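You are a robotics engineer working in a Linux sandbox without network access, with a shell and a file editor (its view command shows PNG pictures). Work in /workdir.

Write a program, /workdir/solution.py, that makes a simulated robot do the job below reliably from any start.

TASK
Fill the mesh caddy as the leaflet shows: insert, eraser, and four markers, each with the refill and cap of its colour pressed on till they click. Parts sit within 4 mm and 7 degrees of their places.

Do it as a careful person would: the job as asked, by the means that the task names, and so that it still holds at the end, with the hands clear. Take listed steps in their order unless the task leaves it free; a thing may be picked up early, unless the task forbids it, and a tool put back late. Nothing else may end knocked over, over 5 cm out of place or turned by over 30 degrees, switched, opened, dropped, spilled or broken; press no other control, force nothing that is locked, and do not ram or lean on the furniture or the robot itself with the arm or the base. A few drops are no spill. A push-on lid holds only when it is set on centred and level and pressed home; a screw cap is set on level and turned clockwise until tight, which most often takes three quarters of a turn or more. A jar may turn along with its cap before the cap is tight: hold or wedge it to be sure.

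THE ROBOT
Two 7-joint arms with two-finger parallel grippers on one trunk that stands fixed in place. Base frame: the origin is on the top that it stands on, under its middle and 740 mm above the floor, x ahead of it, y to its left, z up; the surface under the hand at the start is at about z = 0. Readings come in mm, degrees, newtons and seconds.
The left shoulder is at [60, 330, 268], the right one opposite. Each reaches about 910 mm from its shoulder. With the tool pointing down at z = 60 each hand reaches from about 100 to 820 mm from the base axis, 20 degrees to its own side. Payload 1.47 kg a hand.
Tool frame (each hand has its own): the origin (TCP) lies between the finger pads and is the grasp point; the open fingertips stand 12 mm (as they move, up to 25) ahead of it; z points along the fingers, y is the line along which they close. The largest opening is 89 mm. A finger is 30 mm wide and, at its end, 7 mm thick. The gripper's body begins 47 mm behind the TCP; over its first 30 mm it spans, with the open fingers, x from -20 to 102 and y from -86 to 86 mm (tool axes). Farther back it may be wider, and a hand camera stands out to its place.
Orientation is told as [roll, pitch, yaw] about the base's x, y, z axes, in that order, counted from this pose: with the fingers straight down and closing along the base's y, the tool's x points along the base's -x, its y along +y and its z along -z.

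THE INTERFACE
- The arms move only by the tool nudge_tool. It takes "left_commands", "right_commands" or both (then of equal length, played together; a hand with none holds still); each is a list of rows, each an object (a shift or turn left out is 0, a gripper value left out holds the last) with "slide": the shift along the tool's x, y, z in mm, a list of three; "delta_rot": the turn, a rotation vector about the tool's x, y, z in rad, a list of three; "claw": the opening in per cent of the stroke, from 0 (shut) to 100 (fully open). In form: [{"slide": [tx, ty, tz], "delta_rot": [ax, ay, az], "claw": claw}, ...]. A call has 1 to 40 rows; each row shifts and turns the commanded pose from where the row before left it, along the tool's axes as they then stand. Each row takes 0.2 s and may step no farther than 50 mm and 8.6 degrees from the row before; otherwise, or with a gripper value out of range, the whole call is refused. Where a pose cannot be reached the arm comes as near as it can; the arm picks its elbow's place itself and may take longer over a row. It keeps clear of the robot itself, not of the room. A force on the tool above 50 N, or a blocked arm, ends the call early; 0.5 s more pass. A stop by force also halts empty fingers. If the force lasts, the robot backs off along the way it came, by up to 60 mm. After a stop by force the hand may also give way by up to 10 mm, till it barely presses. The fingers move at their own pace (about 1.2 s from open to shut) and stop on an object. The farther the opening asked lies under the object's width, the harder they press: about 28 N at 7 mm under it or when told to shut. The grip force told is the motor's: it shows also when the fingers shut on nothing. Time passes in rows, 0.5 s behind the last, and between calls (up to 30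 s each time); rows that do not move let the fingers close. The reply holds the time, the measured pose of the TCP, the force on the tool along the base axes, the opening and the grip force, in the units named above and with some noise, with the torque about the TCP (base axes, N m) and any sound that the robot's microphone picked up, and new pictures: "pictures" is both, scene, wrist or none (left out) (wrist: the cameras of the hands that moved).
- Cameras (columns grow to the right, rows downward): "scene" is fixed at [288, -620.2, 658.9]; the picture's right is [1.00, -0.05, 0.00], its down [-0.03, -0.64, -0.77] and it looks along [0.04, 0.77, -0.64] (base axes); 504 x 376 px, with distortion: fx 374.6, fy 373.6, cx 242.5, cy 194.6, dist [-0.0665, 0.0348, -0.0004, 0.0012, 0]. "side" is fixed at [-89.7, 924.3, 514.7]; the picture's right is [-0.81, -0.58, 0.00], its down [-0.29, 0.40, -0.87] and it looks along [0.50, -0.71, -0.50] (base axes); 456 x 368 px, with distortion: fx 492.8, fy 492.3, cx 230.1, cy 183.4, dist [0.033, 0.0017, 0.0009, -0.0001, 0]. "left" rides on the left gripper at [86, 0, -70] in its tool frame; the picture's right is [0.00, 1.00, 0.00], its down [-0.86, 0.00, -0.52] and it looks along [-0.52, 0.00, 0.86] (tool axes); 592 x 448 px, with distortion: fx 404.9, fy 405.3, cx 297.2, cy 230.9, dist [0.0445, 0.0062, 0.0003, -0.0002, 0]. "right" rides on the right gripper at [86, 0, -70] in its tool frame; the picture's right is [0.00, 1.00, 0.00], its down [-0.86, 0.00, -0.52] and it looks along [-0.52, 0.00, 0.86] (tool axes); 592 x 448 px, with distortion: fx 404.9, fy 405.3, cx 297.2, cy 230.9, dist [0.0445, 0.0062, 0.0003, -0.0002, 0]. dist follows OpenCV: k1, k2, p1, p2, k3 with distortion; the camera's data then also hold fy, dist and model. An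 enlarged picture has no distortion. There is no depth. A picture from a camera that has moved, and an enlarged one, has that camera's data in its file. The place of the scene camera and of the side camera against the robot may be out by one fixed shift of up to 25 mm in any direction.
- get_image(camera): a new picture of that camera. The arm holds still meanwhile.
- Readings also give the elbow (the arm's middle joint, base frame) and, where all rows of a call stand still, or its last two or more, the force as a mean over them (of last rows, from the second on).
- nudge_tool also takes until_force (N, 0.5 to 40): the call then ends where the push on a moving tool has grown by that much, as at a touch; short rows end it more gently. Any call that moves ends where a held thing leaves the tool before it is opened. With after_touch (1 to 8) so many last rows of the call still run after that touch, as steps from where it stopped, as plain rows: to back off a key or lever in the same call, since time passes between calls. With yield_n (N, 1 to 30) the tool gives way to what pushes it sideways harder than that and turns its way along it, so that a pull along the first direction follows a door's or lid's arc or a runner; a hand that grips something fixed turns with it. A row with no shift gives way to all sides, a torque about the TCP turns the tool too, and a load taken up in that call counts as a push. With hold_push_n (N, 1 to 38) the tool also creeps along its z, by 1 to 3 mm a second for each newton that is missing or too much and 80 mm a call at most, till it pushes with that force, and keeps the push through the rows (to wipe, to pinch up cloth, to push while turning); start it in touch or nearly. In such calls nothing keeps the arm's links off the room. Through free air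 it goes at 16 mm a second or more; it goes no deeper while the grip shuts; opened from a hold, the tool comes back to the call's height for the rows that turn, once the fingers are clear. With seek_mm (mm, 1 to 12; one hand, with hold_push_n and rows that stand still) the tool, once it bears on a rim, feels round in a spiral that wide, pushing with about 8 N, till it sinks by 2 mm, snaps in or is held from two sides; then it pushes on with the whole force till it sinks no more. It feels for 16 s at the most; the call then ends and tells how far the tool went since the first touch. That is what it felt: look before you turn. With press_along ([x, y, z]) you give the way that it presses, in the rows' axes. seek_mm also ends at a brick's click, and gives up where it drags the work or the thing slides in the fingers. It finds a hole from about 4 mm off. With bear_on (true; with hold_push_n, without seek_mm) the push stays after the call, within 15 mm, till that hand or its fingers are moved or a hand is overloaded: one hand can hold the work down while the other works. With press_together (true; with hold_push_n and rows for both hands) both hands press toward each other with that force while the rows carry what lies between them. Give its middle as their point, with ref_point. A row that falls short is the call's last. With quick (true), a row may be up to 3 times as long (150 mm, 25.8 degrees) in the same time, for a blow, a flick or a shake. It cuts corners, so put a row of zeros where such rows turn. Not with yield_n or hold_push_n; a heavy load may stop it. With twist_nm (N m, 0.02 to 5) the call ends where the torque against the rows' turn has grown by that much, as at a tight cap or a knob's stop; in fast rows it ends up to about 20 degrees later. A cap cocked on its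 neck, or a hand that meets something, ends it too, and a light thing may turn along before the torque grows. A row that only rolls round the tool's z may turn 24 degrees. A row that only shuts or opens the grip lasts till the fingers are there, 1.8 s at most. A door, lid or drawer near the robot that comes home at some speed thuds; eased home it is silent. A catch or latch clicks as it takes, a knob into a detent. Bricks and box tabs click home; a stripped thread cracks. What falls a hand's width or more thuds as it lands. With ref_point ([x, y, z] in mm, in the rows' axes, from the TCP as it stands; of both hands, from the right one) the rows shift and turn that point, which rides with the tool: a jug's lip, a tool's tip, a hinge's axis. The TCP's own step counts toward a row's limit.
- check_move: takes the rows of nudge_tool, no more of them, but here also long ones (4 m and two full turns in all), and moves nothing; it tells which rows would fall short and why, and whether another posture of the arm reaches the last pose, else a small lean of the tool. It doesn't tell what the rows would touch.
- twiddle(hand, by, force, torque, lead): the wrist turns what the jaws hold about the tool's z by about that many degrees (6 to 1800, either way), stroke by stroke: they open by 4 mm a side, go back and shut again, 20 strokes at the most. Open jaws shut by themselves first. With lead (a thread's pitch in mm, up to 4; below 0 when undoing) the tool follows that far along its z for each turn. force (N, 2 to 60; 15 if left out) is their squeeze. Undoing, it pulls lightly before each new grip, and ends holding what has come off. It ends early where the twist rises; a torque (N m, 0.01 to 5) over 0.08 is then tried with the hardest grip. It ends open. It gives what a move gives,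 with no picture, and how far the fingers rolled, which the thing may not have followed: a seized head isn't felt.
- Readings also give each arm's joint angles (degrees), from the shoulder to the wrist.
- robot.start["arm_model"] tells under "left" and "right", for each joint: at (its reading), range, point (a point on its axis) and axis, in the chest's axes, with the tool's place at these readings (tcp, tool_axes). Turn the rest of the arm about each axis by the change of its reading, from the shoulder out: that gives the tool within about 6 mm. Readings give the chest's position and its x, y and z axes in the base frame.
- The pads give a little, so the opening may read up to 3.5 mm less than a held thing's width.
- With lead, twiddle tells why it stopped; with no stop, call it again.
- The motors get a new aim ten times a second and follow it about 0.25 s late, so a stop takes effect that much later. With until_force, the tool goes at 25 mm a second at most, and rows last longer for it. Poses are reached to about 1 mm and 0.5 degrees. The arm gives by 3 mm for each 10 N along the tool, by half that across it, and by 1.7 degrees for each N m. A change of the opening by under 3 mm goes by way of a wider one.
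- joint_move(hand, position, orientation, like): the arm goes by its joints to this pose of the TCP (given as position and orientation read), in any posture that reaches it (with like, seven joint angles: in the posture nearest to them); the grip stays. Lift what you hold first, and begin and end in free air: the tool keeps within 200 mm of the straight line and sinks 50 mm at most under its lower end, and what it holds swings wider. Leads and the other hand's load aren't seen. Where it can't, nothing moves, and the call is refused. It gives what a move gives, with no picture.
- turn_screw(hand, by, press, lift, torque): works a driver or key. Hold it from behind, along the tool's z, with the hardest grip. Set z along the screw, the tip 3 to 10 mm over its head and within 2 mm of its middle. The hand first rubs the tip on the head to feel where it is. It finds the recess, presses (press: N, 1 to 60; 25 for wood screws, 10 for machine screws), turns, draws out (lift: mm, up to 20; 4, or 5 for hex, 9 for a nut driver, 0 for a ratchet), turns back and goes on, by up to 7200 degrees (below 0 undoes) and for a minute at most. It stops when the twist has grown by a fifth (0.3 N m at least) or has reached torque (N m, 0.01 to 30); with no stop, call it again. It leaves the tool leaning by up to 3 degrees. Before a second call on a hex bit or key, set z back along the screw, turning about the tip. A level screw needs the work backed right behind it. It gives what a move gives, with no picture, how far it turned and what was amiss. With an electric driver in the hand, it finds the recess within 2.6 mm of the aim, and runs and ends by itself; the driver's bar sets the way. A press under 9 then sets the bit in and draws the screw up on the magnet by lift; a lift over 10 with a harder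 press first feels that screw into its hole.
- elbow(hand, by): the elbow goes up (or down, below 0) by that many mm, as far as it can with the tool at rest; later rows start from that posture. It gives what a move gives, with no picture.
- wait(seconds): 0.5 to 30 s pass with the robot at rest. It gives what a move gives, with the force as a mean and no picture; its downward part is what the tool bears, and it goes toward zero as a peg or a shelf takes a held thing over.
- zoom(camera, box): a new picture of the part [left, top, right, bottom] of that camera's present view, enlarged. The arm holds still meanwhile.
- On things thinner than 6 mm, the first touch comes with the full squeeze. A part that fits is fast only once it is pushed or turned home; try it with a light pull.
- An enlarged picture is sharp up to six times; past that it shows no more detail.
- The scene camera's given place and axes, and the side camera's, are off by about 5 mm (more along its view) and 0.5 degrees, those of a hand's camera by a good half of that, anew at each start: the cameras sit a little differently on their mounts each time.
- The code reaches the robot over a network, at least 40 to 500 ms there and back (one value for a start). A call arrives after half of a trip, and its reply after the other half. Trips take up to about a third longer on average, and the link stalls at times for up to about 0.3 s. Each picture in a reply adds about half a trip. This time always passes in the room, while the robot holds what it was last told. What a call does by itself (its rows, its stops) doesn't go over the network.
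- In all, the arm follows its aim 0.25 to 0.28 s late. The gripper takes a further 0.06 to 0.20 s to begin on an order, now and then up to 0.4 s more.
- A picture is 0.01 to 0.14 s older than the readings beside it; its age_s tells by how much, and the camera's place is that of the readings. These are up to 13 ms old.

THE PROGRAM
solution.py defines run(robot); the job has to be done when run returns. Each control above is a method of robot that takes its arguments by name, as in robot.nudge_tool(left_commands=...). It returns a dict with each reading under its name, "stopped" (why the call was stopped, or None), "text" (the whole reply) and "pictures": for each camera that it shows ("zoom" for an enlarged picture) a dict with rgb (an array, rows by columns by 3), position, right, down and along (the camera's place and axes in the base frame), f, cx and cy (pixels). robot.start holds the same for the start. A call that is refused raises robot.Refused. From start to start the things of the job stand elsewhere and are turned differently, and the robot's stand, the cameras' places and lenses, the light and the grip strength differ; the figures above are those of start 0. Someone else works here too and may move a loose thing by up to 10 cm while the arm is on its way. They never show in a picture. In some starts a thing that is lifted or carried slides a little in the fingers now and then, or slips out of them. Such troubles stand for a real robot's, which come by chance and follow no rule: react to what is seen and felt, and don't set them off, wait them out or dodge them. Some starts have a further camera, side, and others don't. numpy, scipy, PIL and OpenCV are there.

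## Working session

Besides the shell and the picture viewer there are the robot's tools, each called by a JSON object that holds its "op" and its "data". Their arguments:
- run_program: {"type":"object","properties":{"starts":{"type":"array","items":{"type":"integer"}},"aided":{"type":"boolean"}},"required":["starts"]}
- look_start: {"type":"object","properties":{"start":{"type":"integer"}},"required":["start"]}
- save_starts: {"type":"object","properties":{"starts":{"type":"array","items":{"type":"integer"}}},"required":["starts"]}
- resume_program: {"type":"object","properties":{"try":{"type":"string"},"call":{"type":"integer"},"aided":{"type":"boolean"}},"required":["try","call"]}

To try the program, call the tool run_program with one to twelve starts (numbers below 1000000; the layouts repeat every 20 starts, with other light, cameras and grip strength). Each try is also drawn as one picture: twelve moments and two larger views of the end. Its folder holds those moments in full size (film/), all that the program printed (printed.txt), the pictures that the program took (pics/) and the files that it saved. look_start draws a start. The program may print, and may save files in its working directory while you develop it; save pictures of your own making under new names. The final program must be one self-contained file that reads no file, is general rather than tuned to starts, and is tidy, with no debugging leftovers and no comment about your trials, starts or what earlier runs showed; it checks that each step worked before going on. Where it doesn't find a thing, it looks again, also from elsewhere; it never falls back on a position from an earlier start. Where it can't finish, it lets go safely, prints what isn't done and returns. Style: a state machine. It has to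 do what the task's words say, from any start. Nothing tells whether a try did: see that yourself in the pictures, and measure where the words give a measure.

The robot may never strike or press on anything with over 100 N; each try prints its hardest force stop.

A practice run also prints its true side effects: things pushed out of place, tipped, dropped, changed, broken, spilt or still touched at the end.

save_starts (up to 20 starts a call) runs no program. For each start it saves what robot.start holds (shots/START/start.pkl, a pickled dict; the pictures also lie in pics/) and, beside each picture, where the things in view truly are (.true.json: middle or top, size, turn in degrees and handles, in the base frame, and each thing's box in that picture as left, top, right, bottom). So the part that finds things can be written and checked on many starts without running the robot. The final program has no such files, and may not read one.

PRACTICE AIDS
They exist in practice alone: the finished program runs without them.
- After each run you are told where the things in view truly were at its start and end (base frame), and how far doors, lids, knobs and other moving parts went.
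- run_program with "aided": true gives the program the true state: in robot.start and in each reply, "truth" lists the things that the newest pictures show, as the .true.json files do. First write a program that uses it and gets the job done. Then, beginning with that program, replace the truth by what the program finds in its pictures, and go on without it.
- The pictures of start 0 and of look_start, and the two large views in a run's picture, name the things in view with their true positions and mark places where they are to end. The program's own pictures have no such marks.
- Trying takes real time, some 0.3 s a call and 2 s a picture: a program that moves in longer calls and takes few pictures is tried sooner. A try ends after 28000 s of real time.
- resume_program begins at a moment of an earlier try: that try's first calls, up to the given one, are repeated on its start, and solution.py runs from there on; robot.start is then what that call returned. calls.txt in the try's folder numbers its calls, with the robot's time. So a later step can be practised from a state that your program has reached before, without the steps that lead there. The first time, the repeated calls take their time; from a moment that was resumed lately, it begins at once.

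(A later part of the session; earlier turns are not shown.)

```bash
cd /workdir && cat src/p1_geometry.py
```

```text
"""Fill the mesh caddy as its leaflet shows: insert, barrels, refills, caps, eraser.

The parts are found with the hand cameras by fitting their known shapes to the
pictures. Every grasp and placing is picked from many candidates with a
collision model of the desk. A state machine works through the leaflet's steps
and checks each of them. Lengths are in mm, angles in degrees, and a pose is a
4 x 4 matrix in the base frame.
"""
from collections import namedtuple
from contextlib import suppress
from itertools import product

import cv2
import numpy as np
from scipy.spatial.transform import Rotation

# ------------------------------------------------------------------ geometry

X, Y, Z = np.eye(3)
inverse = np.linalg.inv


def unit(vectors):
    return vectors / np.maximum(np.linalg.norm(vectors, axis=-1, keepdims=True), 1e-9)


def frame(position=(0, 0, 0), rotation=np.eye(3)):
    pose = np.eye(4)
    pose[:3, :3], pose[:3, 3] = rotation, position
    return pose


def turn(axis, degrees):
    return frame(rotation=cv2.Rodrigues(np.radians(degrees) * np.asarray(axis, float))[0])


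def twist(step):
    """The pose made of a shift (first three) and a rotation vector (last three)."""
    return frame(step[:3]) @ turn(step[3:], 1)


def untwist(pose):
    return np.r_[pose[:3, 3], Rotation.from_matrix(pose[:3, :3]).as_rotvec(degrees=True)]


def from_axes(position, *axes):
    return frame(position, Rotation.from_matrix(np.transpose(axes)).as_matrix())


def along(position, axis, side):
    """A pose with its z on `axis` and its x as near to `side` as can be."""
    y = unit(np.cross(axis, side))
    return from_axes(position, np.cross(y, axis), y, axis)


def apply(pose, points):
    """Carry points (n, 3) by a pose, or by each of a stack of poses."""
    return points @ np.swapaxes(pose[..., :3, :3], -1, -2) + pose[..., None, :3, 3]


def heading(degrees):
    return np.array([np.cos(np.radians(degrees)), np.sin(np.radians(degrees)), 0])


def angle_between(a, b):
    return np.degrees(np.arccos(np.clip(unit(a) @ unit(b), -1, 1)))


# -------------------------------------------------------------------- shapes

class Piece:
    """A convex prism with rounded corners; `profile` lists (height, inset) from below."""

    def __init__(self, length, width, radius, profile, tinted=True, at=(0, 0)):
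        self.tinted, self.radius = tinted, radius
        self.low, self.high = profile[0][0], profile[-1][0]
        self.centre = np.array([*at, (self.low + self.high) / 2])
        self.core = np.array([length / 2 - radius, width / 2 - radius])
        angles = np.radians(np.arange(3.75, 360, 7.5))
        rim = np.c_[np.cos(angles), np.sin(angles)]
        self.vertices = np.vstack([
            np.c_[at + np.sign(rim) * self.core + rim * (radius - inset), np.full(len(rim), z)]
            for z, inset in profile])

    def distance(self, points):
        offset = np.abs(points - self.centre)
        x, y = offset[..., 0] - self.core[0], offset[..., 1] - self.core[1]
        flat = (np.hypot(np.maximum(x, 0), np.maximum(y, 0))
                + np.minimum(np.maximum(x, y), 0) - self.radius)
        z = offset[..., 2] - (self.high - self.low) / 2
        return (np.hypot(np.maximum(flat, 0), np.maximum(z, 0))
                + np.minimum(np.maximum(flat, z), 0))

    def entry(self, origin, rays):
        """How far each ray runs before it meets the piece; infinite where it misses."""
        origin, rays = origin - self.centre, rays + 1e-9
        half = np.r_[self.core + self.radius, (self.high - self.low) / 2]
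        near = ((-np.sign(rays) * half - origin) / rays).max(-1)
        far = ((np.sign(rays) * half - origin) / rays).min(-1)
        if not self.core.any():
            pace = np.sum(rays[:, :2] ** 2, -1)
            middle = -rays[:, :2] @ origin[:2] / pace
            square = middle ** 2 - (origin[:2] @ origin[:2] - self.radius ** 2) / pace
            chord = np.sign(square) * np.sqrt(np.abs(square))
            near, far = np.maximum(near, middle - chord), np.minimum(far, middle + chord)
        return np.where((near <= far) & (far > 0), near, np.inf)


def drum(radius, profile, tinted=True, at=(0, 0)):
    return Piece(2 * radius, 2 * radius, radius, profile, tinted, at)


def block(length, width, low, high, radius=0.1, tinted=True, at=(0, 0)):
    return Piece(length, width, radius, [(low, 0), (high, 0)], tinted, at)


def basket(length, width, rim, y):
    """A mesh wall under a round wire."""
    return Piece(length, width, 6.5, [(3, 1.5), (rim - 1.5, 0), (rim - 0.4, 0.4), (rim, 1.5)], at=(0, y))


# The leaflet's colours from left to right, seen from the tray, and the holes for them.
COLOURS = ('black', 'red', 'blue', 'green')
HOLES = (-54, -18, 18, 54)
CADDY_FLOOR, CADDY_RIM, TRAY_RIM = 4, 44.4, 18.4
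COMPARTMENT_Y, TRAY_Y = 32.4, -29.5
INSERT_HEIGHT, ERASER_HEIGHT, CAP_HEIGHT = 52, 32, 45
BARREL_SHOULDER, BARREL_LENGTH, REFILL_COLLAR = 85.3, 95.2, 66.2
RACK_FLOOR, RACK_HEIGHT, RACK_PITCH = 4, 36, 42

# Each shape stands on z = 0. Its tinted pieces have the colour by which it is seen.
SHAPES = {
    'caddy': [block(160, 123, 1, 3),
              basket(159, 55, CADDY_RIM, COMPARTMENT_Y), basket(121.6, 62, TRAY_RIM, TRAY_Y)],
    'insert': [block(150, 46, 0, INSERT_HEIGHT - 0.01, tinted=False)]
    + [drum(11.6, [(INSERT_HEIGHT, 0)], at=(x, 0)) for x in HOLES],
    'eraser': [block(108, 48, 0, 9.9, 2, tinted=False),
               Piece(110, 50, 3.6, [(9.9, 0), (28.6, 0), (30.4, 0.8), (31.2, 2.5), (ERASER_HEIGHT, 8)])],
    'barrel': [drum(10.25, [(0, 4.3), (1.3, 1.3), (4.3, 0), (14.2, 0)]),
               drum(10.25, [(14.2, 0), (73.3, 0)], tinted=False),
               drum(10.25, [(73.3, 0), (BARREL_SHOULDER, 0)]),
               drum(8.5, [(BARREL_SHOULDER, 0), (94.6, 0), (BARREL_LENGTH, 0.6)])],
    'refill': [drum(5.9, [(0, 1.8), (1.8, 0), (REFILL_COLLAR, 0)]),
               drum(8.3, [(REFILL_COLLAR, 0), (76, 0), (85.7, 5.3)], tinted=False),
               drum(2.5, [(85.7, 0), (91, 0), (93.5, 1)])],
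    'cap': [drum(11.15, [(0, 0), (43, 0), (CAP_HEIGHT, 2)])],
    'rack': [block(170, 44, 0, RACK_HEIGHT - 0.01, tinted=False),
             block(170, 44, RACK_HEIGHT, RACK_HEIGHT)],
    'leaflet': [block(420, 300, -100, -0.01, tinted=False, at=(0, 150)),
                block(420, 300, 0, 0, at=(0, 150))],
}
ROUND = ('barrel', 'refill', 'cap')


class Thing:
    """A shape with a colour and, once it has been seen, a pose."""

    def __init__(self, kind, colour=None, pose=None, pieces=None):
        self.kind, self.colour, self.pose = kind, colour, pose
        self.pieces = pieces or SHAPES[kind]
        self.name = f'{colour} {kind}' if kind in ROUND else kind
        self.vertices = np.vstack([piece.vertices for piece in self.pieces])
        low, high = self.vertices.min(0), self.vertices.max(0)
        self.middle, self.size = (low + high) / 2, high - low

    def at(self, pose):
        return Thing(self.kind, self.colour, pose, self.pieces)

    def point(self, *local):
        return apply(self.pose, np.array([local], float))[0]

    @property
    def centre(self):
        return self.point(*self.middle)

    @property
    def axis(self):
        return self.pose[:3, 2]

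    @property
    def upright(self):
        return self.axis[2] > 0.9

    def distance(self, points):
        local = (points - self.pose[:3, 3]) @ self.pose[:3, :3]
        return np.min([piece.distance(local) for piece in self.pieces], axis=0)

    def spheres(self, pose):
        """Rows of (x, y, z, radius) that fill the shape at that pose."""
        radius = self.size.min() / 2 if self.kind in ROUND else 10
        reach = np.maximum(self.size / 2 - radius, 0)
        ticks = [np.linspace(-r, r, int(np.ceil(r / radius)) + 1) for r in reach]
        grid = np.stack(np.meshgrid(*ticks), -1).reshape(-1, 3) + self.middle
        return np.c_[apply(pose, grid), np.full(len(grid), radius)]


def clearance(things, centres, radii, far=60):
    """The least gap between spheres (..., n, 3) and the things, up to `far`."""
    gaps = np.full(centres.shape[:-1], float(far))
    radii = np.broadcast_to(radii, gaps.shape)
    for thing in things:
        reach = np.linalg.norm(thing.size) / 2 + far + radii
        near = np.einsum('...i,...i', *2 * [centres - thing.centre]) < reach ** 2
        if near.any():
            gaps[near] = np.minimum(gaps[near], thing.distance(centres[near]) - radii[near])
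    return gaps.min(-1)


# ------------------------------------------------------------------- gripper

FULL_OPENING, PAD_HALF_WIDTH, BODY_SPHERES = 88.8, 15, 12
TOOL_DOWN = np.diag([-1., 1, -1, 1])
CAMERA_ON_TOOL = from_axes([86.3, 0, -70], Y, [-0.856, 0, -0.517], [-0.517, 0, 0.856])


def fingertip(opening):
    """How far the fingertips stand ahead of the TCP: they swing on a linkage."""
    return np.sqrt(55 ** 2 - (opening / 2 - 8.5) ** 2) - 29.7


def gripper_spheres(opening):
    """Rows of (x, y, z, radius) in the tool frame: both fingers, then body and camera."""
    tip, inner = fingertip(opening), opening / 2
    pivot = np.array([0, inner + 11.5, tip - 46, 8])
    knuckle = np.array([0, np.interp(opening, [21, 50, 89], [53, 64, 78]),
                        np.interp(opening, [21, 50, 89], [-45, -51, -65]), 9])
    finger = [(x, inner + 3.75, tip - 3.75 - back, 3.75)
              for x in np.linspace(-11.5, 11.5, 5) for back in (0, 7, 14, 22, 31)]
    finger += [(x, inner + 8, tip - back, 5.5) for x in (-3, 3) for back in (13.5, 22, 30, 38)]
    finger += [pivot + [x, 0, 0, 0] for x in (-7, 7)]
    finger += list(np.linspace(pivot, knuckle, 5)[1:]) + [(knuckle + [0, 50, -80, 9]) / 2]
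    finger = np.array(finger)
    body = [(0, y, z, 30) for y in (-25, 0, 25) for z in (-73, -100, -128)]
    body += [(-35, 0, -110, 26), (62, 0, -120, 16), (96, 0, -86, 29)]
    return np.vstack([finger, finger * [1, -1, 1, 1], body])


def fingers(tool, opening):
    """The two fingers with a rim around them, as they hide things from a camera."""
    tip, inner = fingertip(opening), opening / 2
    pieces = [piece for side in (-1, 1) for piece in (
        block(35, 11, tip - 60, tip + 2.5, at=(0, side * (inner + 4.5))),
        block(22, 12, tip - 60, tip - 6, at=(0, side * (inner + 12))))]
    return Thing('fingers', 'black', tool, pieces)


class Trouble(Exception):
    """A step did not go as planned."""
```

```bash
cd /workdir && cat src/p2_vision.py
```

```text
# -------------------------------------------------------------------- vision

TINTED = 0.35
# The parts of an outline that have to lie on edges in a picture.
LOST, FOUND, SURE = 0.45, 0.6, 0.8
# The part of an outline that has to be in sight to judge a thing by it.
SEEN = 0.4
# How far a fit may move a thing along and about the axes.
ON_DESK = np.array([30, 30, 0.01, 0.01, 0.01, 30])
NEARLY_STILL = np.array([2, 2, 0.01, 0.01, 0.01, 2])
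SEATED = np.array([2, 2, 0.01, 0.01, 0.01, 0.2])
LYING_STILL = np.array([4, 4, 1, 0.01, 0.01, 4])
JUST_SEATED = np.array([2, 2, 2, 2, 2, 1])
GRIPPED = np.array([0.15, 0.15, 0.15, 0.15, 0.15, 0.01])
SLIDING = np.array([3, 0.3, 3, 0.3, 3, 0.01])
FIXED = np.full(6, 0.01)
MOUNT_SPREAD = np.array([3, 3, 6, 0.35, 0.35, 0.35])

Outline = namedtuple('Outline', 'points normals signs share')
Match = namedtuple('Match', 'support share')


def tint(rgb, colour):
    """How strongly pixels show a colour: about 0 for the desk, over TINTED for a part."""
    red, green, blue = np.moveaxis(rgb, -1, 0)
    high, low = np.maximum(np.maximum(red, green), blue), np.minimum(np.minimum(red, green), blue)
    if colour == 'black':
        return -0.8 * np.log(high + 0.03) - 1.5 * np.maximum((high - low) / (high + 0.2) - 0.1, 0)
    if colour == 'white':
        return 1.6 * np.log(low + 0.03)
    lead = {'red': 1.4 * (red - np.maximum(green, blue)),
            'green': 2 * np.minimum(green - red, 2 * (green - blue)),
            'blue': 1.4 * (blue - np.maximum(red, green)),
            'yellow': np.minimum(red, green) - blue}
    return np.maximum(lead[colour], 0) / (high + 0.1)


def sample(image, pixels):
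    pixels = pixels.astype(np.float32)
    return cv2.remap(image, pixels[..., 0], pixels[..., 1], cv2.INTER_LINEAR,
                     borderMode=cv2.BORDER_REPLICATE)


class View:
    """A picture of a hand's camera, without distortion and with the desk's grey as 1."""

    def __init__(self, picture, hand):
        self.hand = hand
        self.reported = from_axes(*(picture[key] for key in ('position', 'right', 'down', 'along')))
        self.tool = self.reported @ inverse(CAMERA_ON_TOOL)
        self.fingers = fingers(self.tool, hand.opening)
        self.load = hand.load and hand.load.at(self.tool @ hand.hold)
        self.focal, self.centre = picture['f'], np.array([picture['cx'], picture['cy']])
        rgb = picture['rgb'].astype(np.float32)
        self.size = np.array(rgb.shape[1::-1])
        some = rgb[::4, ::4].reshape(-1, 3)
        greys = some[(np.ptp(some, axis=1) < 0.3 * some.max(1)) & (some.max(1) > 70)]
        grey = np.median(greys, 0) if len(greys) else np.full(3, 130, np.float32)
        self.rgb = cv2.GaussianBlur(rgb / grey, (0, 0), 0.7)
        self.tints = {}

    @property
    def pose(self):
        return self.reported @ self.hand.mount

    def project(self, points):
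        pose = self.pose
        local = (points - pose[:3, 3]) @ pose[:3, :3]
        return self.centre + self.focal * local[..., :2] / np.maximum(local[..., 2:], 1)

    def rays(self, pixels):
        local = np.c_[(pixels - self.centre) / self.focal, np.ones(len(pixels))]
        return unit(local) @ self.pose[:3, :3].T

    def contains(self, pixels, border=0):
        return np.all((pixels >= border) & (pixels <= self.size - 1 - border), -1)

    def tint(self, colour):
        if colour not in self.tints:
            self.tints[colour] = tint(self.rgb, colour)
        return self.tints[colour]

    def cast(self, pixels, things):
        """The pieces of the things and the hand, and how far each pixel's ray runs to each."""
        origin, rays = self.pose[:3, 3], self.rays(pixels)
        pieces, depths = [], []
        for thing in filter(None, dict.fromkeys([*things, self.fingers, self.load])):
            offset = thing.centre - origin
            if offset @ offset - np.max(rays @ offset, initial=0) ** 2 < thing.size @ thing.size / 4:
                turned = thing.pose[:3, :3]
                for piece in thing.pieces:
                    pieces.append((thing, piece))
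                    depths.append(piece.entry((origin - thing.pose[:3, 3]) @ turned, rays @ turned))
        return pieces, np.reshape(depths, (len(pieces), len(pixels)))

    def rim(self, thing, piece):
        """Points on the contour of a piece, in its own frame, and its normals in the picture."""
        pixels = self.project(apply(thing.pose, piece.vertices))
        hull = cv2.convexHull(pixels.astype(np.float32), returnPoints=False)[:, 0]
        hull = np.r_[hull, hull[0]]
        sides = np.diff(pixels[hull], axis=0)
        arc = np.r_[0, np.cumsum(np.linalg.norm(sides, axis=1))]
        marks = np.linspace(0, arc[-1], int(np.clip(arc[-1] / 3, 16, 200)), endpoint=False)
        points = np.transpose([np.interp(marks, arc, column) for column in piece.vertices[hull].T])
        tangents = unit(sides[np.minimum(np.searchsorted(arc, marks, 'right'), len(sides)) - 1])
        return points, tangents[:, ::-1] * [1, -1]

    def outline(self, thing, others):
        """Where the thing's colour ends in this view, as far as that can be seen."""
        rims = [self.rim(thing, piece) for piece in thing.pieces]
        points, normals = (np.vstack(part) for part in zip(*rims))
        owners = np.repeat(np.arange(len(rims)), [len(rim[0]) for rim in rims])
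        tinted = np.array([piece.tinted for piece in thing.pieces])[owners]
        world = apply(thing.pose, points)
        pixels, ranges = self.project(world), np.linalg.norm(world - self.pose[:3, 3], axis=1)
        pieces, depths = self.cast(np.vstack([pixels - 1.5 * normals, pixels + 3 * normals]),
                                   [thing, *others])
        own = np.array([owner is thing for owner, _ in pieces] + [False])
        alike = np.array([piece.tinted and owner.colour == thing.colour
                          for owner, piece in pieces] + [False])
        inside, outside = np.split(np.vstack([depths, np.full(2 * len(points), 1e6)]), 2, axis=1)
        if not own.any():
            return Outline(points[:0], normals[:0], owners[:0], 0)
        each = np.arange(len(points))
        surface = np.minimum(inside[owners, each], ranges + 3)
        inside[owners, each] = outside[owners, each] = np.inf
        beside = np.where(own[:, None], outside, np.inf).argmin(0)
        beside_alike = alike[beside] & np.isfinite(outside[beside, each])
        edge = (inside[own].min(0) >= surface - 0.001) & (tinted != beside_alike)
        seen = (edge & self.contains(pixels, 4) & (inside[~own].min(0) >= surface - 1)
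                & (outside[~own].min(0) >= ranges - 3) & (tinted != alike[outside.argmin(0)]))
        return Outline(points[seen], normals[seen], np.where(tinted, 1, -1)[seen],
                       seen.sum() / max(edge.sum(), 1))

    def edges(self, thing, outline, reach):
        """Look along the outline's normals for the edge: its pixels, and where there is one."""
        steps = np.arange(-reach - 3, reach + 4)
        pixels = self.project(apply(thing.pose, outline.points))
        outward = outline.normals * outline.signs[:, None]
        profiles = sample(self.rgb, pixels[:, None] + steps[:, None] * outward[:, None])
        tints = tint(profiles, thing.colour)
        slopes = np.linalg.norm(profiles[:, 2:] - profiles[:, :-2], axis=-1)[:, 1:-1]
        falls = (tints[:, :-6] - tints[:, 6:] > 0.15) | (tints[:, 1:-5] - tints[:, 5:-1] > 0.15)
        before, here, after = slopes[:, :-2], slopes[:, 1:-1], slopes[:, 2:]
        faintest = 0 if thing.kind == 'insert' else 0.15      # light falls on the walls of its holes
        peaks = falls & (tints[:, 1:-5] > faintest) & (here >= before) & (here > after)
        strength = peaks * np.sqrt(here) / (1 + (steps[3:-3] / reach) ** 2)
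        best = np.arange(len(pixels)), strength.argmax(1)
        bend = np.minimum(before[best] - 2 * here[best] + after[best], -1e-6)
        offsets = steps[3:-3][best[1]] + np.clip((before - after)[best] / (2 * bend), -1, 1)
        return pixels + offsets[:, None] * outward, peaks[best]

    def match(self, thing, others, allowed=1.8):
        """The part of the visible outline that lies on edges, and the part that is visible."""
        outline = self.outline(thing, others)
        if len(outline.points) < 10:
            return Match(0, 0)
        pixels, found = self.edges(thing, outline, int(allowed) + 1)
        misses = np.linalg.norm(pixels - self.project(apply(thing.pose, outline.points)), axis=1)
        return Match(np.mean(found * np.exp(-(misses / allowed) ** 4)), outline.share)

    def reaches(self, thing, doubt):
        """How many pixels to search in each round of a fit that starts `doubt` mm off."""
        scale = self.focal / np.linalg.norm(thing.centre - self.pose[:3, 3])
        return np.geomspace(max(doubt * scale, 4), 3, 4).round().astype(int).tolist() + [3]


def levers(points, pulls, pose):
    """How shifts along and turns about the axes of a pose move points along `pulls`."""
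    return np.c_[pulls @ pose[:3, :3], np.radians(np.cross(points - pose[:3, 3], pulls)) @ pose[:3, :3]]


def fit(things, views, others, reaches, spread=ON_DESK, pivot=None, hand=None):
    """Move the things until their outlines lie on the edges that the views show.

    `spread` tells how far they may move along and about the axes of the base,
    or those of `pivot`. With `hand`, the mount of its camera is fitted too.
    """
    spreads = np.r_[np.tile(spread, len(things)), MOUNT_SPREAD if hand else FIXED]
    moved = np.r_[np.zeros(6 * len(things)), untwist(hand.mount) if hand else np.zeros(6)]
    for reach in reaches:
        pivots = [frame(thing.centre) if pivot is None else pivot for thing in things]
        rows, misses, weights = [np.zeros((0, len(spreads)))], [[]], [[]]
        for view in views:
            for number, thing in enumerate(things):
                outline = view.outline(thing, [t for t in (*things, *others) if t is not thing])
                if len(outline.points) < 10:
                    continue
                pixels, found = view.edges(thing, outline, reach)
                world, normals = apply(thing.pose, outline.points[found]), outline.normals[found]
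                here = view.project(world)
                pulls = np.transpose([np.sum((view.project(world + 0.01 * axis) - here) * normals, 1)
                                      for axis in np.eye(3)]) / 0.01
                row = np.zeros((len(world), len(spreads)))
                row[:, 6 * number:6 * number + 6] = levers(world, pulls, pivots[number])
                if view.hand is hand:
                    row[:, -6:] = -levers(world, pulls, view.pose)
                rows.append(row)
                misses.append(np.sum((pixels[found] - here) * normals, 1))
                weights.append(np.full(len(world), min(60 / len(found), 2)))
        rows, misses, weights = np.vstack(rows), np.concatenate(misses), np.concatenate(weights)
        step = np.zeros(len(spreads))
        for scale in np.geomspace(reach, max(0.15 * reach, 0.6), 5):
            weighted = rows.T * weights / (1 + ((misses - rows @ step) / scale) ** 2) ** 2
            step = np.linalg.solve(weighted @ rows + np.diag(spreads ** -2.),
                                   weighted @ misses - moved / spreads ** 2)
        moved += step
        for thing, about, part in zip(things, pivots, step.reshape(-1, 6)):
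            thing.pose = about @ twist(part) @ inverse(about) @ thing.pose
        if hand:
            hand.mount = hand.mount @ twist(step[-6:])


def resting_poses(thing):
    """The ways in which a loose thing can rest on the desk, all over the origin."""
    if thing.kind not in ROUND:
        return np.array([turn(Z, yaw) for yaw in range(0, 360 if thing.kind == 'caddy' else 180, 6)])
    slope = 1.7 if thing.kind == 'refill' else 0
    lying = frame([0, 0, thing.pieces[0].radius]) @ turn(Y, 90 - slope)
    upright = frame([0, 0, RACK_FLOOR if thing.kind == 'refill' else 0])
    return np.array([upright] + [turn(Z, yaw) @ lying for yaw in range(0, 360, 8)])


def likeness(view, thing, poses):
    """A quick score for many poses: the colour within the tinted pieces, less that around them."""
    inner, outer = [], []
    for piece in thing.pieces:
        if piece.tinted:
            probes = piece.vertices[::6]
            if piece.core.any():
                corners = piece.vertices[6::12].reshape(-1, 4, 3)[[0, -1]]
                probes = np.linspace(corners, np.roll(corners, 1, 1), 8)[:-1].reshape(-1, 3)
                probes = np.unique(probes, axis=0)
            spokes = probes - piece.centre
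            inner.append(probes - 0.3 * np.clip(spokes, -14, 14) - 0.03 * spokes)
            outer.append(probes + 5 * unit(spokes * [1, 1, 0.5]) + 0.05 * spokes)
    colour = np.clip(view.tint(thing.colour), -TINTED, 1.5 * TINTED)
    pixels = [view.project(apply(poses, np.vstack(points))) for points in (inner, outer)]
    contrast = sample(colour, pixels[0]) - 0.7 * sample(colour, pixels[1])
    return np.mean(contrast * view.contains(pixels[1]), 1)


def patch_poses(view, thing, others):
    """For each patch of the thing's colour, the poses that put a tinted piece on it."""
    mask = (view.tint(thing.colour) > TINTED).astype(np.uint8)
    depths = view.cast(np.c_[columns, rows], [other for other in others if other.kind != 'rack'])[1]
    mask[rows, columns] = np.isinf(depths).all(0)
    _, _, boxes, middles = cv2.connectedComponentsWithStats(mask)
    rests, origin = resting_poses(thing), view.pose[:3, 3]
    tinted = [piece for piece in thing.pieces if piece.tinted]
    anchors = np.array([piece.centre for piece in tinted])
    if thing.kind == 'caddy':
        anchors = np.mgrid[-20:21:10, -20:21:10, 12:13].reshape(3, -1).T
    anchors = apply(rests, anchors)
    sizes = np.sort([np.ptp(piece.vertices, axis=0) for piece in tinted])
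    for area, ray in zip(boxes[1:, cv2.CC_STAT_AREA], view.rays(middles[1:])):
        extent = np.sqrt(area) * origin[2] / max(-ray[2], 0.01) / view.focal
        if 0.4 * sizes[:, 1].min() < extent < 1.8 * sizes.max() and ray[2] < -0.25:
            spots = origin + ray * (anchors[..., 2:] - origin[2]) / ray[2]
            poses = np.repeat(rests, anchors.shape[1], 0)
            poses[:, :3, 3] += (spots - anchors).reshape(-1, 3)
            yield poses


def distinct(thing, poses, scores, count, apart=None):
    """The numbers of the best poses that differ from each other."""
    apart = apart or 0.2 * thing.size.max()
    corners = np.array([[0, 0, 0], thing.size / 2 * (Z if thing.kind in ROUND else X)])
    marks = apply(poses, corners + thing.middle)
    left, chosen = np.argsort(-scores), []
    while len(left) and len(chosen) < count:
        chosen.append(left[0])
        left = left[np.linalg.norm(marks[left] - marks[left[0]], axis=-1).max(1) > apart]
    return chosen


def confirm(thing, view, others, doubt):
    """Fit a copy of the thing to one view, allowing for the camera's error; return it and its match."""
    trial = thing.at(thing.pose)
    if len(view.outline(trial, others).points) < 10:
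        return trial, Match(0, 0)
    depth = 0.3 if view.hand.calibrated else 4
    spread = np.array([doubt, doubt, depth, 0.01, 0.01, doubt])
    fit([trial], [view], others, view.reaches(trial, doubt), spread)
    match = view.match(trial, others)
    ray = trial.centre - view.pose[:3, 3]
    trial.pose = frame(ray * (thing.centre - trial.centre)[2] / ray[2]) @ trial.pose
    return trial, match


def follow(thing, view, others):
    """Like confirm, but a poor match is tried again from other poses near by."""
    tries = [confirm(thing, view, others, 10)]
    if tries[0][1].share > SEEN and tries[0][1].support < SURE:
        poses = poses_around(thing, 15, 3, 15, 3)
        tries += [confirm(thing.at(poses[i]), view, others, 4)
                  for i in distinct(thing, poses, likeness(view, thing, poses), 2, 5)]
    return max(tries, key=lambda result: result[1].support * min(result[1].share, tries[0][1].share))


def find(thing, views, others, hints=(), company=()):
    """The thing's pose and how well the views bear it out, from 0 to 1.

    `hints` are poses to try first; `company` are things, posed in the thing's
    frame, that go with it.
    """
    def around(pose):
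        rack = [Thing('rack', pose=pose @ frame(-RACK_FLOOR * Z))]
        return [*others, *(other.at(pose @ other.pose) for other in company),
                *(rack if thing.kind == 'refill' and pose[2, 2] > 0.9 else [])]

    def weigh(leads):
        best, doubt = (None, 0), min(6 + 0.04 * thing.size.max(), 14)
        for _, view, pose in sorted(leads, key=lambda lead: -lead[0])[:20]:
            trial, match = confirm(thing.at(pose), view, around(pose), doubt)
            if match.support > max(best[1] - 0.1, 0.4) and not overlaps(trial, others):
                supports, shares = np.transpose([
                    match if other is view else confirm(trial, other, around(trial.pose), doubt)[1]
                    for other in views])
                quality = supports @ shares / max(shares.sum(), 0.8 if thing.kind == 'cap' else 0.5)
                best = (trial.pose, quality) if quality > best[1] else best
        return best

    best = (None, 0)
    if len(hints):
        scores = np.array([likeness(view, thing, hints) for view in views])
        total = scores.sum(0)
        best = weigh([(total[i], views[scores[:, i].argmax()], hints[i])
                      for i in distinct(thing, hints, total, 5)])
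    if best[1] < FOUND and thing.colour != 'white':
        leads = []
        for view in views:
            for poses in patch_poses(view, thing, others):
                scores = likeness(view, thing, poses)
                leads += [(scores[i], view, poses[i]) for i in {0, *distinct(thing, poses, scores, 4)}]
        best = weigh(leads)
    return best


def overlaps(thing, others):
    return any(other.distance(thing.centre) < 0 for other in others)


def leaflet_poses():
    """Where a leaflet may lean at the back of the desk, facing the robot."""
    return np.array([frame([x, y, 6]) @ turn(Z, yaw) @ turn(X, 60) for x in range(420, 640, 8)
                     for y in range(-320, 321, 16) for yaw in range(-104, -75, 4)])


def rack_poses(refill):
    """Where the rack may be, given one refill that stands in it."""
    return np.array([frame(refill.centre * [1, 1, 0]) @ turn(Z, yaw) @ frame(slot * RACK_PITCH * X)
                     for slot in (0.5, 1.5) for yaw in range(0, 360, 3)])


def slot_poses(rack):
    return np.array([rack.pose @ frame([slot * RACK_PITCH, 0, RACK_FLOOR])
                     for slot in (-1.5, -0.5, 0.5, 1.5)])


def poses_around(thing, reach, step, swing, swing_step):
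    """The thing's pose, shifted over the desk and turned about its middle."""
    shifts = np.mgrid[-reach:reach + 1:step, -reach:reach + 1:step, :1].reshape(3, -1).T
    turned = [frame(thing.centre) @ turn(Z, yaw) @ frame(-thing.centre) @ thing.pose
              for yaw in range(-swing, swing + 1, swing_step)]
    poses = np.repeat(turned, len(shifts), 0)
    poses[:, :3, 3] += np.tile(shifts, (len(turned), 1))
    return poses
```

```bash
cd /workdir && cat src/p3_motion.py
```

```text
# ---------------------------------------------------------------------- arms

MAST = [Thing('mast', pose=frame(), pieces=[drum(50, [(0, 0), (55, 0)]), drum(42, [(55, 0), (92, 0)]),
                                            block(200, 56, 92, 116, 6, at=(-20, 0))]),
        Thing('mast', pose=frame([-8, 0, 100]) @ turn(Y, -14), pieces=[drum(22, [(0, 0), (800, 0)])])]
DESK_TOP = Thing('desk', pose=frame(), pieces=[block(3000, 3000, -50, 0)])
# Boxes stand in the back corners; the hand keeps out of them as far as its work allows.
BACK_CORNERS = Thing('corners', pose=frame(), pieces=[block(300, 500, 0, 95, at=(670, y)) for y in (-520, 520)])
SAFE_HEIGHT = 150
LINK_RADII = np.array([62, 58, 58, 62, 62] + [50, 46, 44, 44, 44, 44] + [52, 42, 42, 42.])
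UPPER_ARM, FOREARM, WRIST = slice(0, 5), slice(5, 11), slice(11, 15)


class Arm:
    """Kinematics of one arm, for many postures at once."""

    def __init__(self, model, chest):
        self.zero, self.limits = np.array(model['at']), np.array(model['range'])
        self.points = apply(chest, np.array(model['point']))
        self.axes = unit(np.array(model['axis']) @ chest[:3, :3].T)
        self.tool = chest @ from_axes(model['tcp'], *model['tool_axes'])
        self.shoulder = self.points[0]
        self.column = Thing('column', pose=frame(self.shoulder * [1, 1, 0]), pieces=[
            drum(66, [(0, 0), (15, 0)]), drum(48, [(15, 0), (self.shoulder[2], 0)])])
        # At rest the arm points outwards, with the tool down and well above the desk.
        self.rest = np.array([0., -10, 0, 110, 0, 80, 0])
        ahead = self.forward(self.rest[None])[0][0, :3, 3] - self.shoulder
        outward = 90 * np.sign(self.shoulder[1]) - np.degrees(np.arctan2(ahead[1], ahead[0]))
        self.rest[0] = outward * np.sign(self.axes[0, 2])

    def forward(self, postures):
        """The tool's poses, and a point on each joint's axis and its direction."""
        link = np.tile(np.eye(4), (len(postures), 1, 1))
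        points, axes = [], []
        for point, axis, angle in zip(self.points, self.axes, np.radians(postures - self.zero).T):
            points.append(link[:, :3, :3] @ point + link[:, :3, 3])
            axes.append(link[:, :3, :3] @ axis)
            joint = np.tile(np.eye(4), (len(postures), 1, 1))
            joint[:, :3, :3] = Rotation.from_rotvec(np.outer(angle, axis)).as_matrix()
            joint[:, :3, 3] = point - joint[:, :3, :3] @ point
            link = link @ joint
        return link @ self.tool, np.stack(points, 1), np.stack(axes, 1)

    def solve(self, poses, postures, rounds):
        """Postures that reach the poses with the third joint as given, and which of them do."""
        postures, free = postures.copy(), [0, 1, 3, 4, 5, 6]
        for _ in range(rounds):
            tools, points, axes = self.forward(postures)
            spin = poses[:, :3, :3] @ np.swapaxes(tools[:, :3, :3], 1, 2)
            error = np.c_[(poses - tools)[:, :3, 3] / 300, Rotation.from_matrix(spin).as_rotvec()]
            levers = np.cross(axes, tools[:, None, :3, 3] - points) / 300
            rates = np.concatenate([levers, axes], 2)[:, free]
            step = np.linalg.solve(rates @ np.swapaxes(rates, 1, 2) + 1e-3 * np.eye(6),
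                                   rates @ error[..., None])[..., 0]
            step /= np.maximum(np.abs(step).max(1, keepdims=True) / 0.5, 1)
            postures[:, free] += np.degrees(step)
        postures[:, ::2] = (postures[:, ::2] + 180) % 360 - 180
        return postures, np.linalg.norm(error, axis=1) < 3e-3

    def seeds(self, poses):
        """For each pose some elbow-up postures to start the search from."""
        styles = np.array([(0, -10, elbow, 120, *wrist, 0) for elbow in (0, -35, 35)
                           for wrist in ((0, 75), (100, 45), (-100, 45), (140, -45))], float)
        poses = np.repeat(poses, len(styles), 0)
        postures = np.tile(styles, (len(poses) // len(styles), 1))
        wrist = poses[:, :3, 3] - 240 * poses[:, :3, 2] - self.shoulder
        bearing = np.degrees(np.arctan2(wrist[:, 1], wrist[:, 0]))
        postures[:, 0] = bearing * np.sign(self.axes[0, 2]) - postures[:, 2]
        tools, _, axes = self.forward(postures)
        sine = np.sum(np.cross(tools[:, :3, 1], poses[:, :3, 1]) * axes[:, 6], 1)
        postures[:, 6] = np.degrees(np.arctan2(sine, np.sum(tools[:, :3, 1] * poses[:, :3, 1], 1)))
        return postures, len(styles)

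    def slack(self, postures):
        return np.minimum(postures - self.limits[:, 0], self.limits[:, 1] - postures).min(-1)

    def links(self, postures):
        """The tool's poses and the centres of the spheres that stand for the links."""
        tools, points, axes = self.forward(postures)
        shoulder, upper, elbow, wrist, flange = (points[:, i] for i in (0, 2, 3, 4, 6))
        bend = wrist + axes[:, 4] * np.sum((elbow - wrist) * axes[:, 4], 1, keepdims=True)
        centres = [*np.linspace(shoulder, upper, 4), elbow, *np.linspace(bend, wrist, 7),
                   *np.linspace(flange - 105 * tools[:, :3, 2], flange - 15 * tools[:, :3, 2], 3)]
        return tools, np.stack(centres, 1)


def sphere_gap(centres, radii, others, other_radii):
    apart = np.linalg.norm(centres[..., :, None, :] - others[..., None, :, :], axis=-1)
    return (apart - radii[:, None] - other_radii).min((-1, -2))


# A path lists the poses of a tool on its way down: high, near and at the work.
Plan = namedtuple('Plan', 'cost posture path')


def paths_to(works, rise, spheres, slant=0, climb=30):
    """Paths down to the poses (n, 4, 4); the upper leg may slant along the tool."""
    near = works.copy()
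    near[:, :3, 3] += rise
    lowest = (apply(near, spheres[:, :3])[..., 2] - spheres[:, 3]).min(-1, keepdims=True)
    high = near.copy()
    high[:, :3, 3] += np.maximum(SAFE_HEIGHT - lowest, climb) * (Z - slant * works[:, :3, 2] * [1, 1, 0])
    return np.stack([high, near, works], 1)


def swept(paths, gripper, load=None):
    """The centres and radii of the spheres along each path; a load counts down to the near pose."""
    legs = [np.linspace(paths[:, i], paths[:, i + 1], 5, axis=1)[:, 1:] for i in range(paths.shape[1] - 1)]
    poses = np.concatenate([paths[:, :1], *legs], 1)
    sets = [(poses, gripper)] + ([] if load is None else [(poses[:, :5], load)])
    return (np.concatenate([apply(at, spheres[:, :3]).reshape(len(paths), -1, 3) for at, spheres in sets], 1),
            np.concatenate([np.tile(spheres[:, 3], at.shape[1]) for at, spheres in sets]))


def rows_between(start, end, step):
    """Rows for nudge_tool that lead in a straight line from one pose to the other."""
    way = untwist(inverse(start) @ end)
    count = int(np.ceil(max(np.linalg.norm(way[:3]) / step, np.linalg.norm(way[3:]) / 6, 1)))
    return [{'slide': (way[:3] @ turn(way[3:], i / count)[:3, :3] / count).tolist(),
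             'delta_rot': np.radians(way[3:] / count).tolist()} for i in range(count)]


class Hand:
    """One arm with its gripper and camera."""

    def __init__(self, desk, side):
        self.desk, self.side = desk, side
        start = desk.readings
        self.arm = Arm(start['arm_model'][side],
                       from_axes(start['chest position'], *start['chest axes']))
        self.mirror = np.array([1, np.sign(self.arm.shoulder[1]), 1])
        self.trim = np.eye(4)       # from the read pose to the one that the camera reports
        self.mount = np.eye(4)      # from the reported pose of the camera to its true one
        self.calibrated = False
        self.random = np.random.default_rng(0)
        self.refused = np.zeros((0, 7))     # postures that the arm did not get to
        self.aim = self.pose        # where the last order leads
        self.path = []              # the way by which the hand came down
        self.load, self.hold = None, None   # the thing in the fingers, its pose in the tool frame

    def read(self, name):
        return np.array(self.desk.readings[f'{self.side}_{name}'], float)

    @property
    def pose(self):
        rotation = Rotation.from_euler('xyz', self.read('orientation'), degrees=True)
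        return frame(self.read('position'), rotation.as_matrix()) @ TOOL_DOWN @ self.trim

    @property
    def opening(self):
        return float(self.read('width'))

    @property
    def posture(self):
        return self.read('joint angles')

    @property
    def other(self):
        return next(hand for hand in self.desk.hands if hand is not self)

    def spheres(self):
        """The gripper and its load as rows of (x, y, z, radius) in the tool frame."""
        spheres = gripper_spheres(self.opening)
        return np.vstack([self.load.spheres(self.hold), spheres]) if self.load else spheres

    def view(self, enlarged=1):
        """A picture with the arm at rest; it also tells where the tool is better than the readings do."""
        self.desk.call('wait', seconds=0.5)
        half = np.array(self.desk.robot.start['pictures'][self.side]['rgb'].shape[1::-1]) / 2
        box = np.r_[half - half / enlarged, half + half / enlarged].round().astype(int)
        reply = self.desk.robot.zoom(camera=self.side, box=box.tolist())
        view = View(reply['pictures']['zoom'], self)
        self.trim = self.trim @ inverse(self.pose) @ view.tool
        return view

    # Planning

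    def robot_gap(self, postures, spheres, other_posture):
        """The least gap between the moving parts of this arm and the rest of the robot."""
        tools, links = self.arm.links(postures)
        hand, radii = apply(tools, spheres[:, :3]), spheres[:, 3]
        outer = np.concatenate([links[:, FOREARM.start:], hand], 1)
        outer_radii = np.r_[LINK_RADII[FOREARM.start:], radii]
        other_tool, other_links = self.other.arm.links(other_posture[None])
        other_body = self.other.spheres()[-BODY_SPHERES:]
        return np.min([
            clearance([self.arm.column, *MAST], outer, outer_radii),
            clearance([self.other.arm.column], outer, outer_radii + 30),
            sphere_gap(outer[:, 5:], outer_radii[5:], links[:, :3], LINK_RADII[:3] - 8),
            sphere_gap(hand, radii, links[:, FOREARM], LINK_RADII[FOREARM]),
            sphere_gap(np.concatenate([links, hand[:, ::-3]], 1), np.r_[LINK_RADII, radii[::-3]] + 55,
                       np.concatenate([other_links, apply(other_tool, other_body[:, :3])], 1),
                       np.r_[LINK_RADII, other_body[:, 3] + 30])], 0)

    def crowding(self, paths, gripper, load=None, ignore=None, margin=1):
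        """For each path a cost for passing close to things; infinite where it touches any."""
        centres, radii = swept(paths, gripper, load)
        middle = paths[..., :3, 3].mean((0, 1))
        span = np.linalg.norm(centres - middle, axis=-1).max() + 70
        gaps = np.array([clearance([thing], centres, radii, 40) for thing in (*self.desk.obstacles(ignore), *MAST)
                         if thing.distance(middle) < span] + [np.full(len(paths), 40)])
        costs = (np.sum(30 / (np.maximum(gaps, 0) + 2) - 30 / 42, 0)
                 + 0.3 * (10 - clearance([BACK_CORNERS], centres, radii, 10)))
        return np.where((gaps.min(0) >= margin) & ((centres[..., 2] - radii).min(1) > 0.5), costs, np.inf)

    def plan(self, paths, costs, gripper, load=None, ignore=None, margin=1):
        """Plans for the paths (n, k, 4, 4) that the arm can follow without touching, cheapest first."""
        costs = costs + self.crowding(paths, gripper, load, ignore, margin)
        order, plans = np.argsort(costs)[:np.isfinite(costs).sum()], []
        while len(order) and len(plans) < 8:
            batch, order = order[:40], order[40:]
            plans += self.postures_for(paths[batch], costs[batch], gripper, self.desk.obstacles(ignore))
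        return sorted(plans, key=lambda plan: plan.cost)

    def postures_for(self, paths, costs, gripper, obstacles):
        postures, styles = self.arm.seeds(paths[:, -1])
        rows = np.repeat(np.arange(len(paths)), styles)
        worst = np.zeros(len(rows))
        # With a load the arm does not pass from one bend of the wrist to the other.
        bend = -1 if self.load and self.posture[5] < 0 else 1
        for stage in reversed(range(paths.shape[1])):
            first = stage == paths.shape[1] - 1
            solved, good = self.arm.solve(paths[rows, stage], postures, 22 if first else 9)
            good &= (self.arm.slack(solved) > 5) & (first | (np.abs(solved - postures).max(1) < 50))
            rows, postures, worst = rows[good], solved[good], worst[good]
            if not len(rows):
                return []
            links = self.arm.links(postures)[1]
            room = np.minimum(clearance(obstacles, links, LINK_RADII),
                              (links[..., 2] - LINK_RADII).min(1))
            gap = self.robot_gap(postures, gripper, self.other.arm.rest)
            strain = (200 / np.maximum(room, 1) + 100 / (np.maximum(gap, 0) + 4) + 0.5 * np.maximum(45 - gap, 0)
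                      + 60 / self.arm.slack(postures) + np.abs(postures) @ [0, 0, 0.06, 0, 0.02, 0, 0]
                      + 150 / np.maximum(postures[:, 3] - 20, 1) + np.interp(bend * postures[:, 5], [10, 35], [30, 0]))
            good = (room > 8) & (gap > 2)
            rows, postures, worst = rows[good], postures[good], np.maximum(worst, strain)[good]
            if not len(rows):
                return []
        refusals = np.sum(np.abs(postures[:, None] - self.refused).max(-1) < 15, 1)
        total = costs[rows] + worst + 0.01 * np.abs(postures - self.posture).sum(1) + 10 * refusals
        best = [min(np.flatnonzero(rows == row), key=total.__getitem__)
                for row in np.unique(rows[refusals < 5])]
        return [Plan(total[i], postures[i], paths[rows[i]]) for i in best]

    def room(self, postures):
        """For each posture the gaps to the things and to the robot, less those wanted in a sweep."""
        (tools, links), spheres = self.arm.links(postures), self.spheres()
        to_things = clearance([*self.desk.obstacles(), DESK_TOP, BACK_CORNERS],
                              np.concatenate([links, apply(tools, spheres[:, :3])], 1),
                              np.r_[LINK_RADII, spheres[:, 3]])
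        return np.c_[to_things - 30, self.robot_gap(postures, spheres, self.other.posture) - 12]

    def sweep_is_free(self, start, end, least):
        """Whether the joints can turn evenly from one posture to the other."""
        postures = np.linspace(start, end, int(np.abs(end - start).max() / 3) + 3)
        track = self.arm.forward(postures)[0][:, :3, 3]
        chord = unit(track[-1] - track[0])
        swing = np.linalg.norm(track - track[0] - np.outer((track - track[0]) @ chord, chord), axis=1)
        return (swing.max() < 170 and track[:, 2].min() > min(track[0, 2], track[-1, 2]) - 35
                and np.all(self.room(postures) >= least))

    def route(self, goal, direct):
        """Postures that lead to the goal by free sweeps, if there are any."""
        start, random = self.posture, self.random
        least = np.minimum(self.room(np.array([start, goal])).min(0) - 2, 0)
        if direct and self.sweep_is_free(start, goal, least):
            return [goal]
        for spread in np.linspace(5, 40, 120):
            stops = np.linspace(start, goal, random.integers(3, 5))
            stops[1:-1] += random.normal(0, spread, 7) * [1, 1, 0.3, 1, 0.5, 1, 0.5]
            if (self.arm.slack(stops[1:-1]).min() > 5 and self.room(stops[1:-1]).min() > 0
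                    and all(self.sweep_is_free(*leg, least) for leg in zip(stops, stops[1:]))):
                return list(stops[1:])
        return []

    # Moving

    def travel(self, plans):
        """Go to the high end of the first of the plans that the robot accepts."""
        self.withdraw()
        for plan, direct in ((plan, direct) for direct in (True, False, False) for plan in plans[:6]):
            route = self.route(plan.posture, direct)
            with suppress(self.desk.robot.Refused):
                for posture in route[:-1]:
                    self.swing(self.arm.forward(posture[None])[0][0], posture)
                if route:
                    self.swing(plan.path[0], plan.posture)
                    if self.can_follow(plan.path):
                        self.path = plan.path
                        return
            self.refused = np.vstack([self.refused, plan.posture])
        raise Trouble(f'the {self.side} arm finds no way to the work')

    def visit(self, poses, costs, margin=1):
        """Go to the best of the poses; to a low one from above."""
        paths = paths_to(poses, 0, self.spheres(), climb=0)[:, :2]
        self.travel(self.plan(paths, costs, self.spheres(), margin=margin))
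        if self.path[0][2, 3] > self.path[1][2, 3] + 1:
            self.slide(self.path[1])

    def parked(self):
        return np.abs(self.posture - self.arm.rest)[:2].max() < 15

    def park(self):
        if not self.parked():
            rests = np.array([np.r_[self.arm.rest[:6], roll] for roll in (self.posture[6] * 0.9, 0)])
            poses = self.arm.forward(rests)[0]
            self.travel([Plan(0, rest, pose[None]) for rest, pose in zip(rests, poses)])

    def swing(self, pose, posture):
        orientation = Rotation.from_matrix((pose @ TOOL_DOWN)[:3, :3]).as_euler('xyz', degrees=True)
        reply = self.desk.call('joint_move', hand=self.side, position=pose[:3, 3].tolist(),
                               orientation=orientation.tolist(), like=posture.tolist())
        self.aim = self.pose if reply['stopped'] else pose
        if reply['stopped']:
            raise Trouble(f'the {self.side} arm was stopped on its way')

    def nudge(self, rows, **options):
        return self.desk.call('nudge_tool', **{f'{self.side}_commands': rows}, **options)

    def can_follow(self, path):
        rows = [row for start, end in zip(path, path[1:]) for row in rows_between(start, end, 20)]
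        return len(rows) <= 1 or 'would fall short' not in self.desk.robot.check_move(
            **{f'{self.side}_commands': rows})['text']

    def slide(self, target, step=25, guard=None, lead=(0, 0, 0)):
        """Move straight to the target; False if a touch of `guard` newtons ended the move.

        `lead` is added to the order to make up for the arm's giving way.
        """
        rows = rows_between(self.aim, frame(lead) @ target, step)
        options = {'until_force': guard} if guard else {}
        for first in range(0, len(rows), 40):
            reply = self.nudge(rows[first:first + 40], **options)
            if 'out of reach' in reply['text'] or (reply['stopped'] and not guard):
                self.aim = self.pose
                raise Trouble(f'the {self.side} hand was held up')
            if reply['stopped']:
                way = unit(target[:3, 3] - self.aim[:3, 3])
                self.aim = frame(way * (way @ (self.pose - target)[:3, 3])) @ target
                return False
        self.aim = target
        return True

    def settle(self, points, tolerance=0.4):
        """Take out the arm's error, as measured at points of the tool frame.

        The arm ignores tiny orders, so each correction goes by way of a short rise.
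        """
        up = 2 * self.aim[2, :3]
        for _ in range(6):
            if np.abs((apply(self.aim, points) - apply(self.pose, points)) * [1, 1, 0.5]).max() < tolerance:
                return
            error = 0.7 * untwist(inverse(self.pose) @ self.aim)
            self.nudge([{'slide': (error[:3] + up).tolist(), 'delta_rot': np.radians(error[3:]).tolist()},
                        {'slide': (-up).tolist()}])

    def open_to(self, opening):
        if abs(opening - self.opening) > 1:
            self.nudge([{'claw': float(np.clip(100 * opening / FULL_OPENING, 0, 100))}])

    def rise(self, height):
        """Go straight up until nothing of the hand and its load is under that height."""
        spheres = self.spheres()
        lift = height - (apply(self.aim, spheres[:, :3])[:, 2] - spheres[:, 3]).min()
        if lift > 2:
            self.slide(frame(lift * Z) @ self.aim)

    def withdraw(self):
        """Go back up the way that the hand came down."""
        path, self.path = self.path, []
        for pose, step in reversed(list(zip(path, (20, 8)))):
            if pose[2, 3] > self.aim[2, 3] + 1:
                self.slide(pose, step)
```

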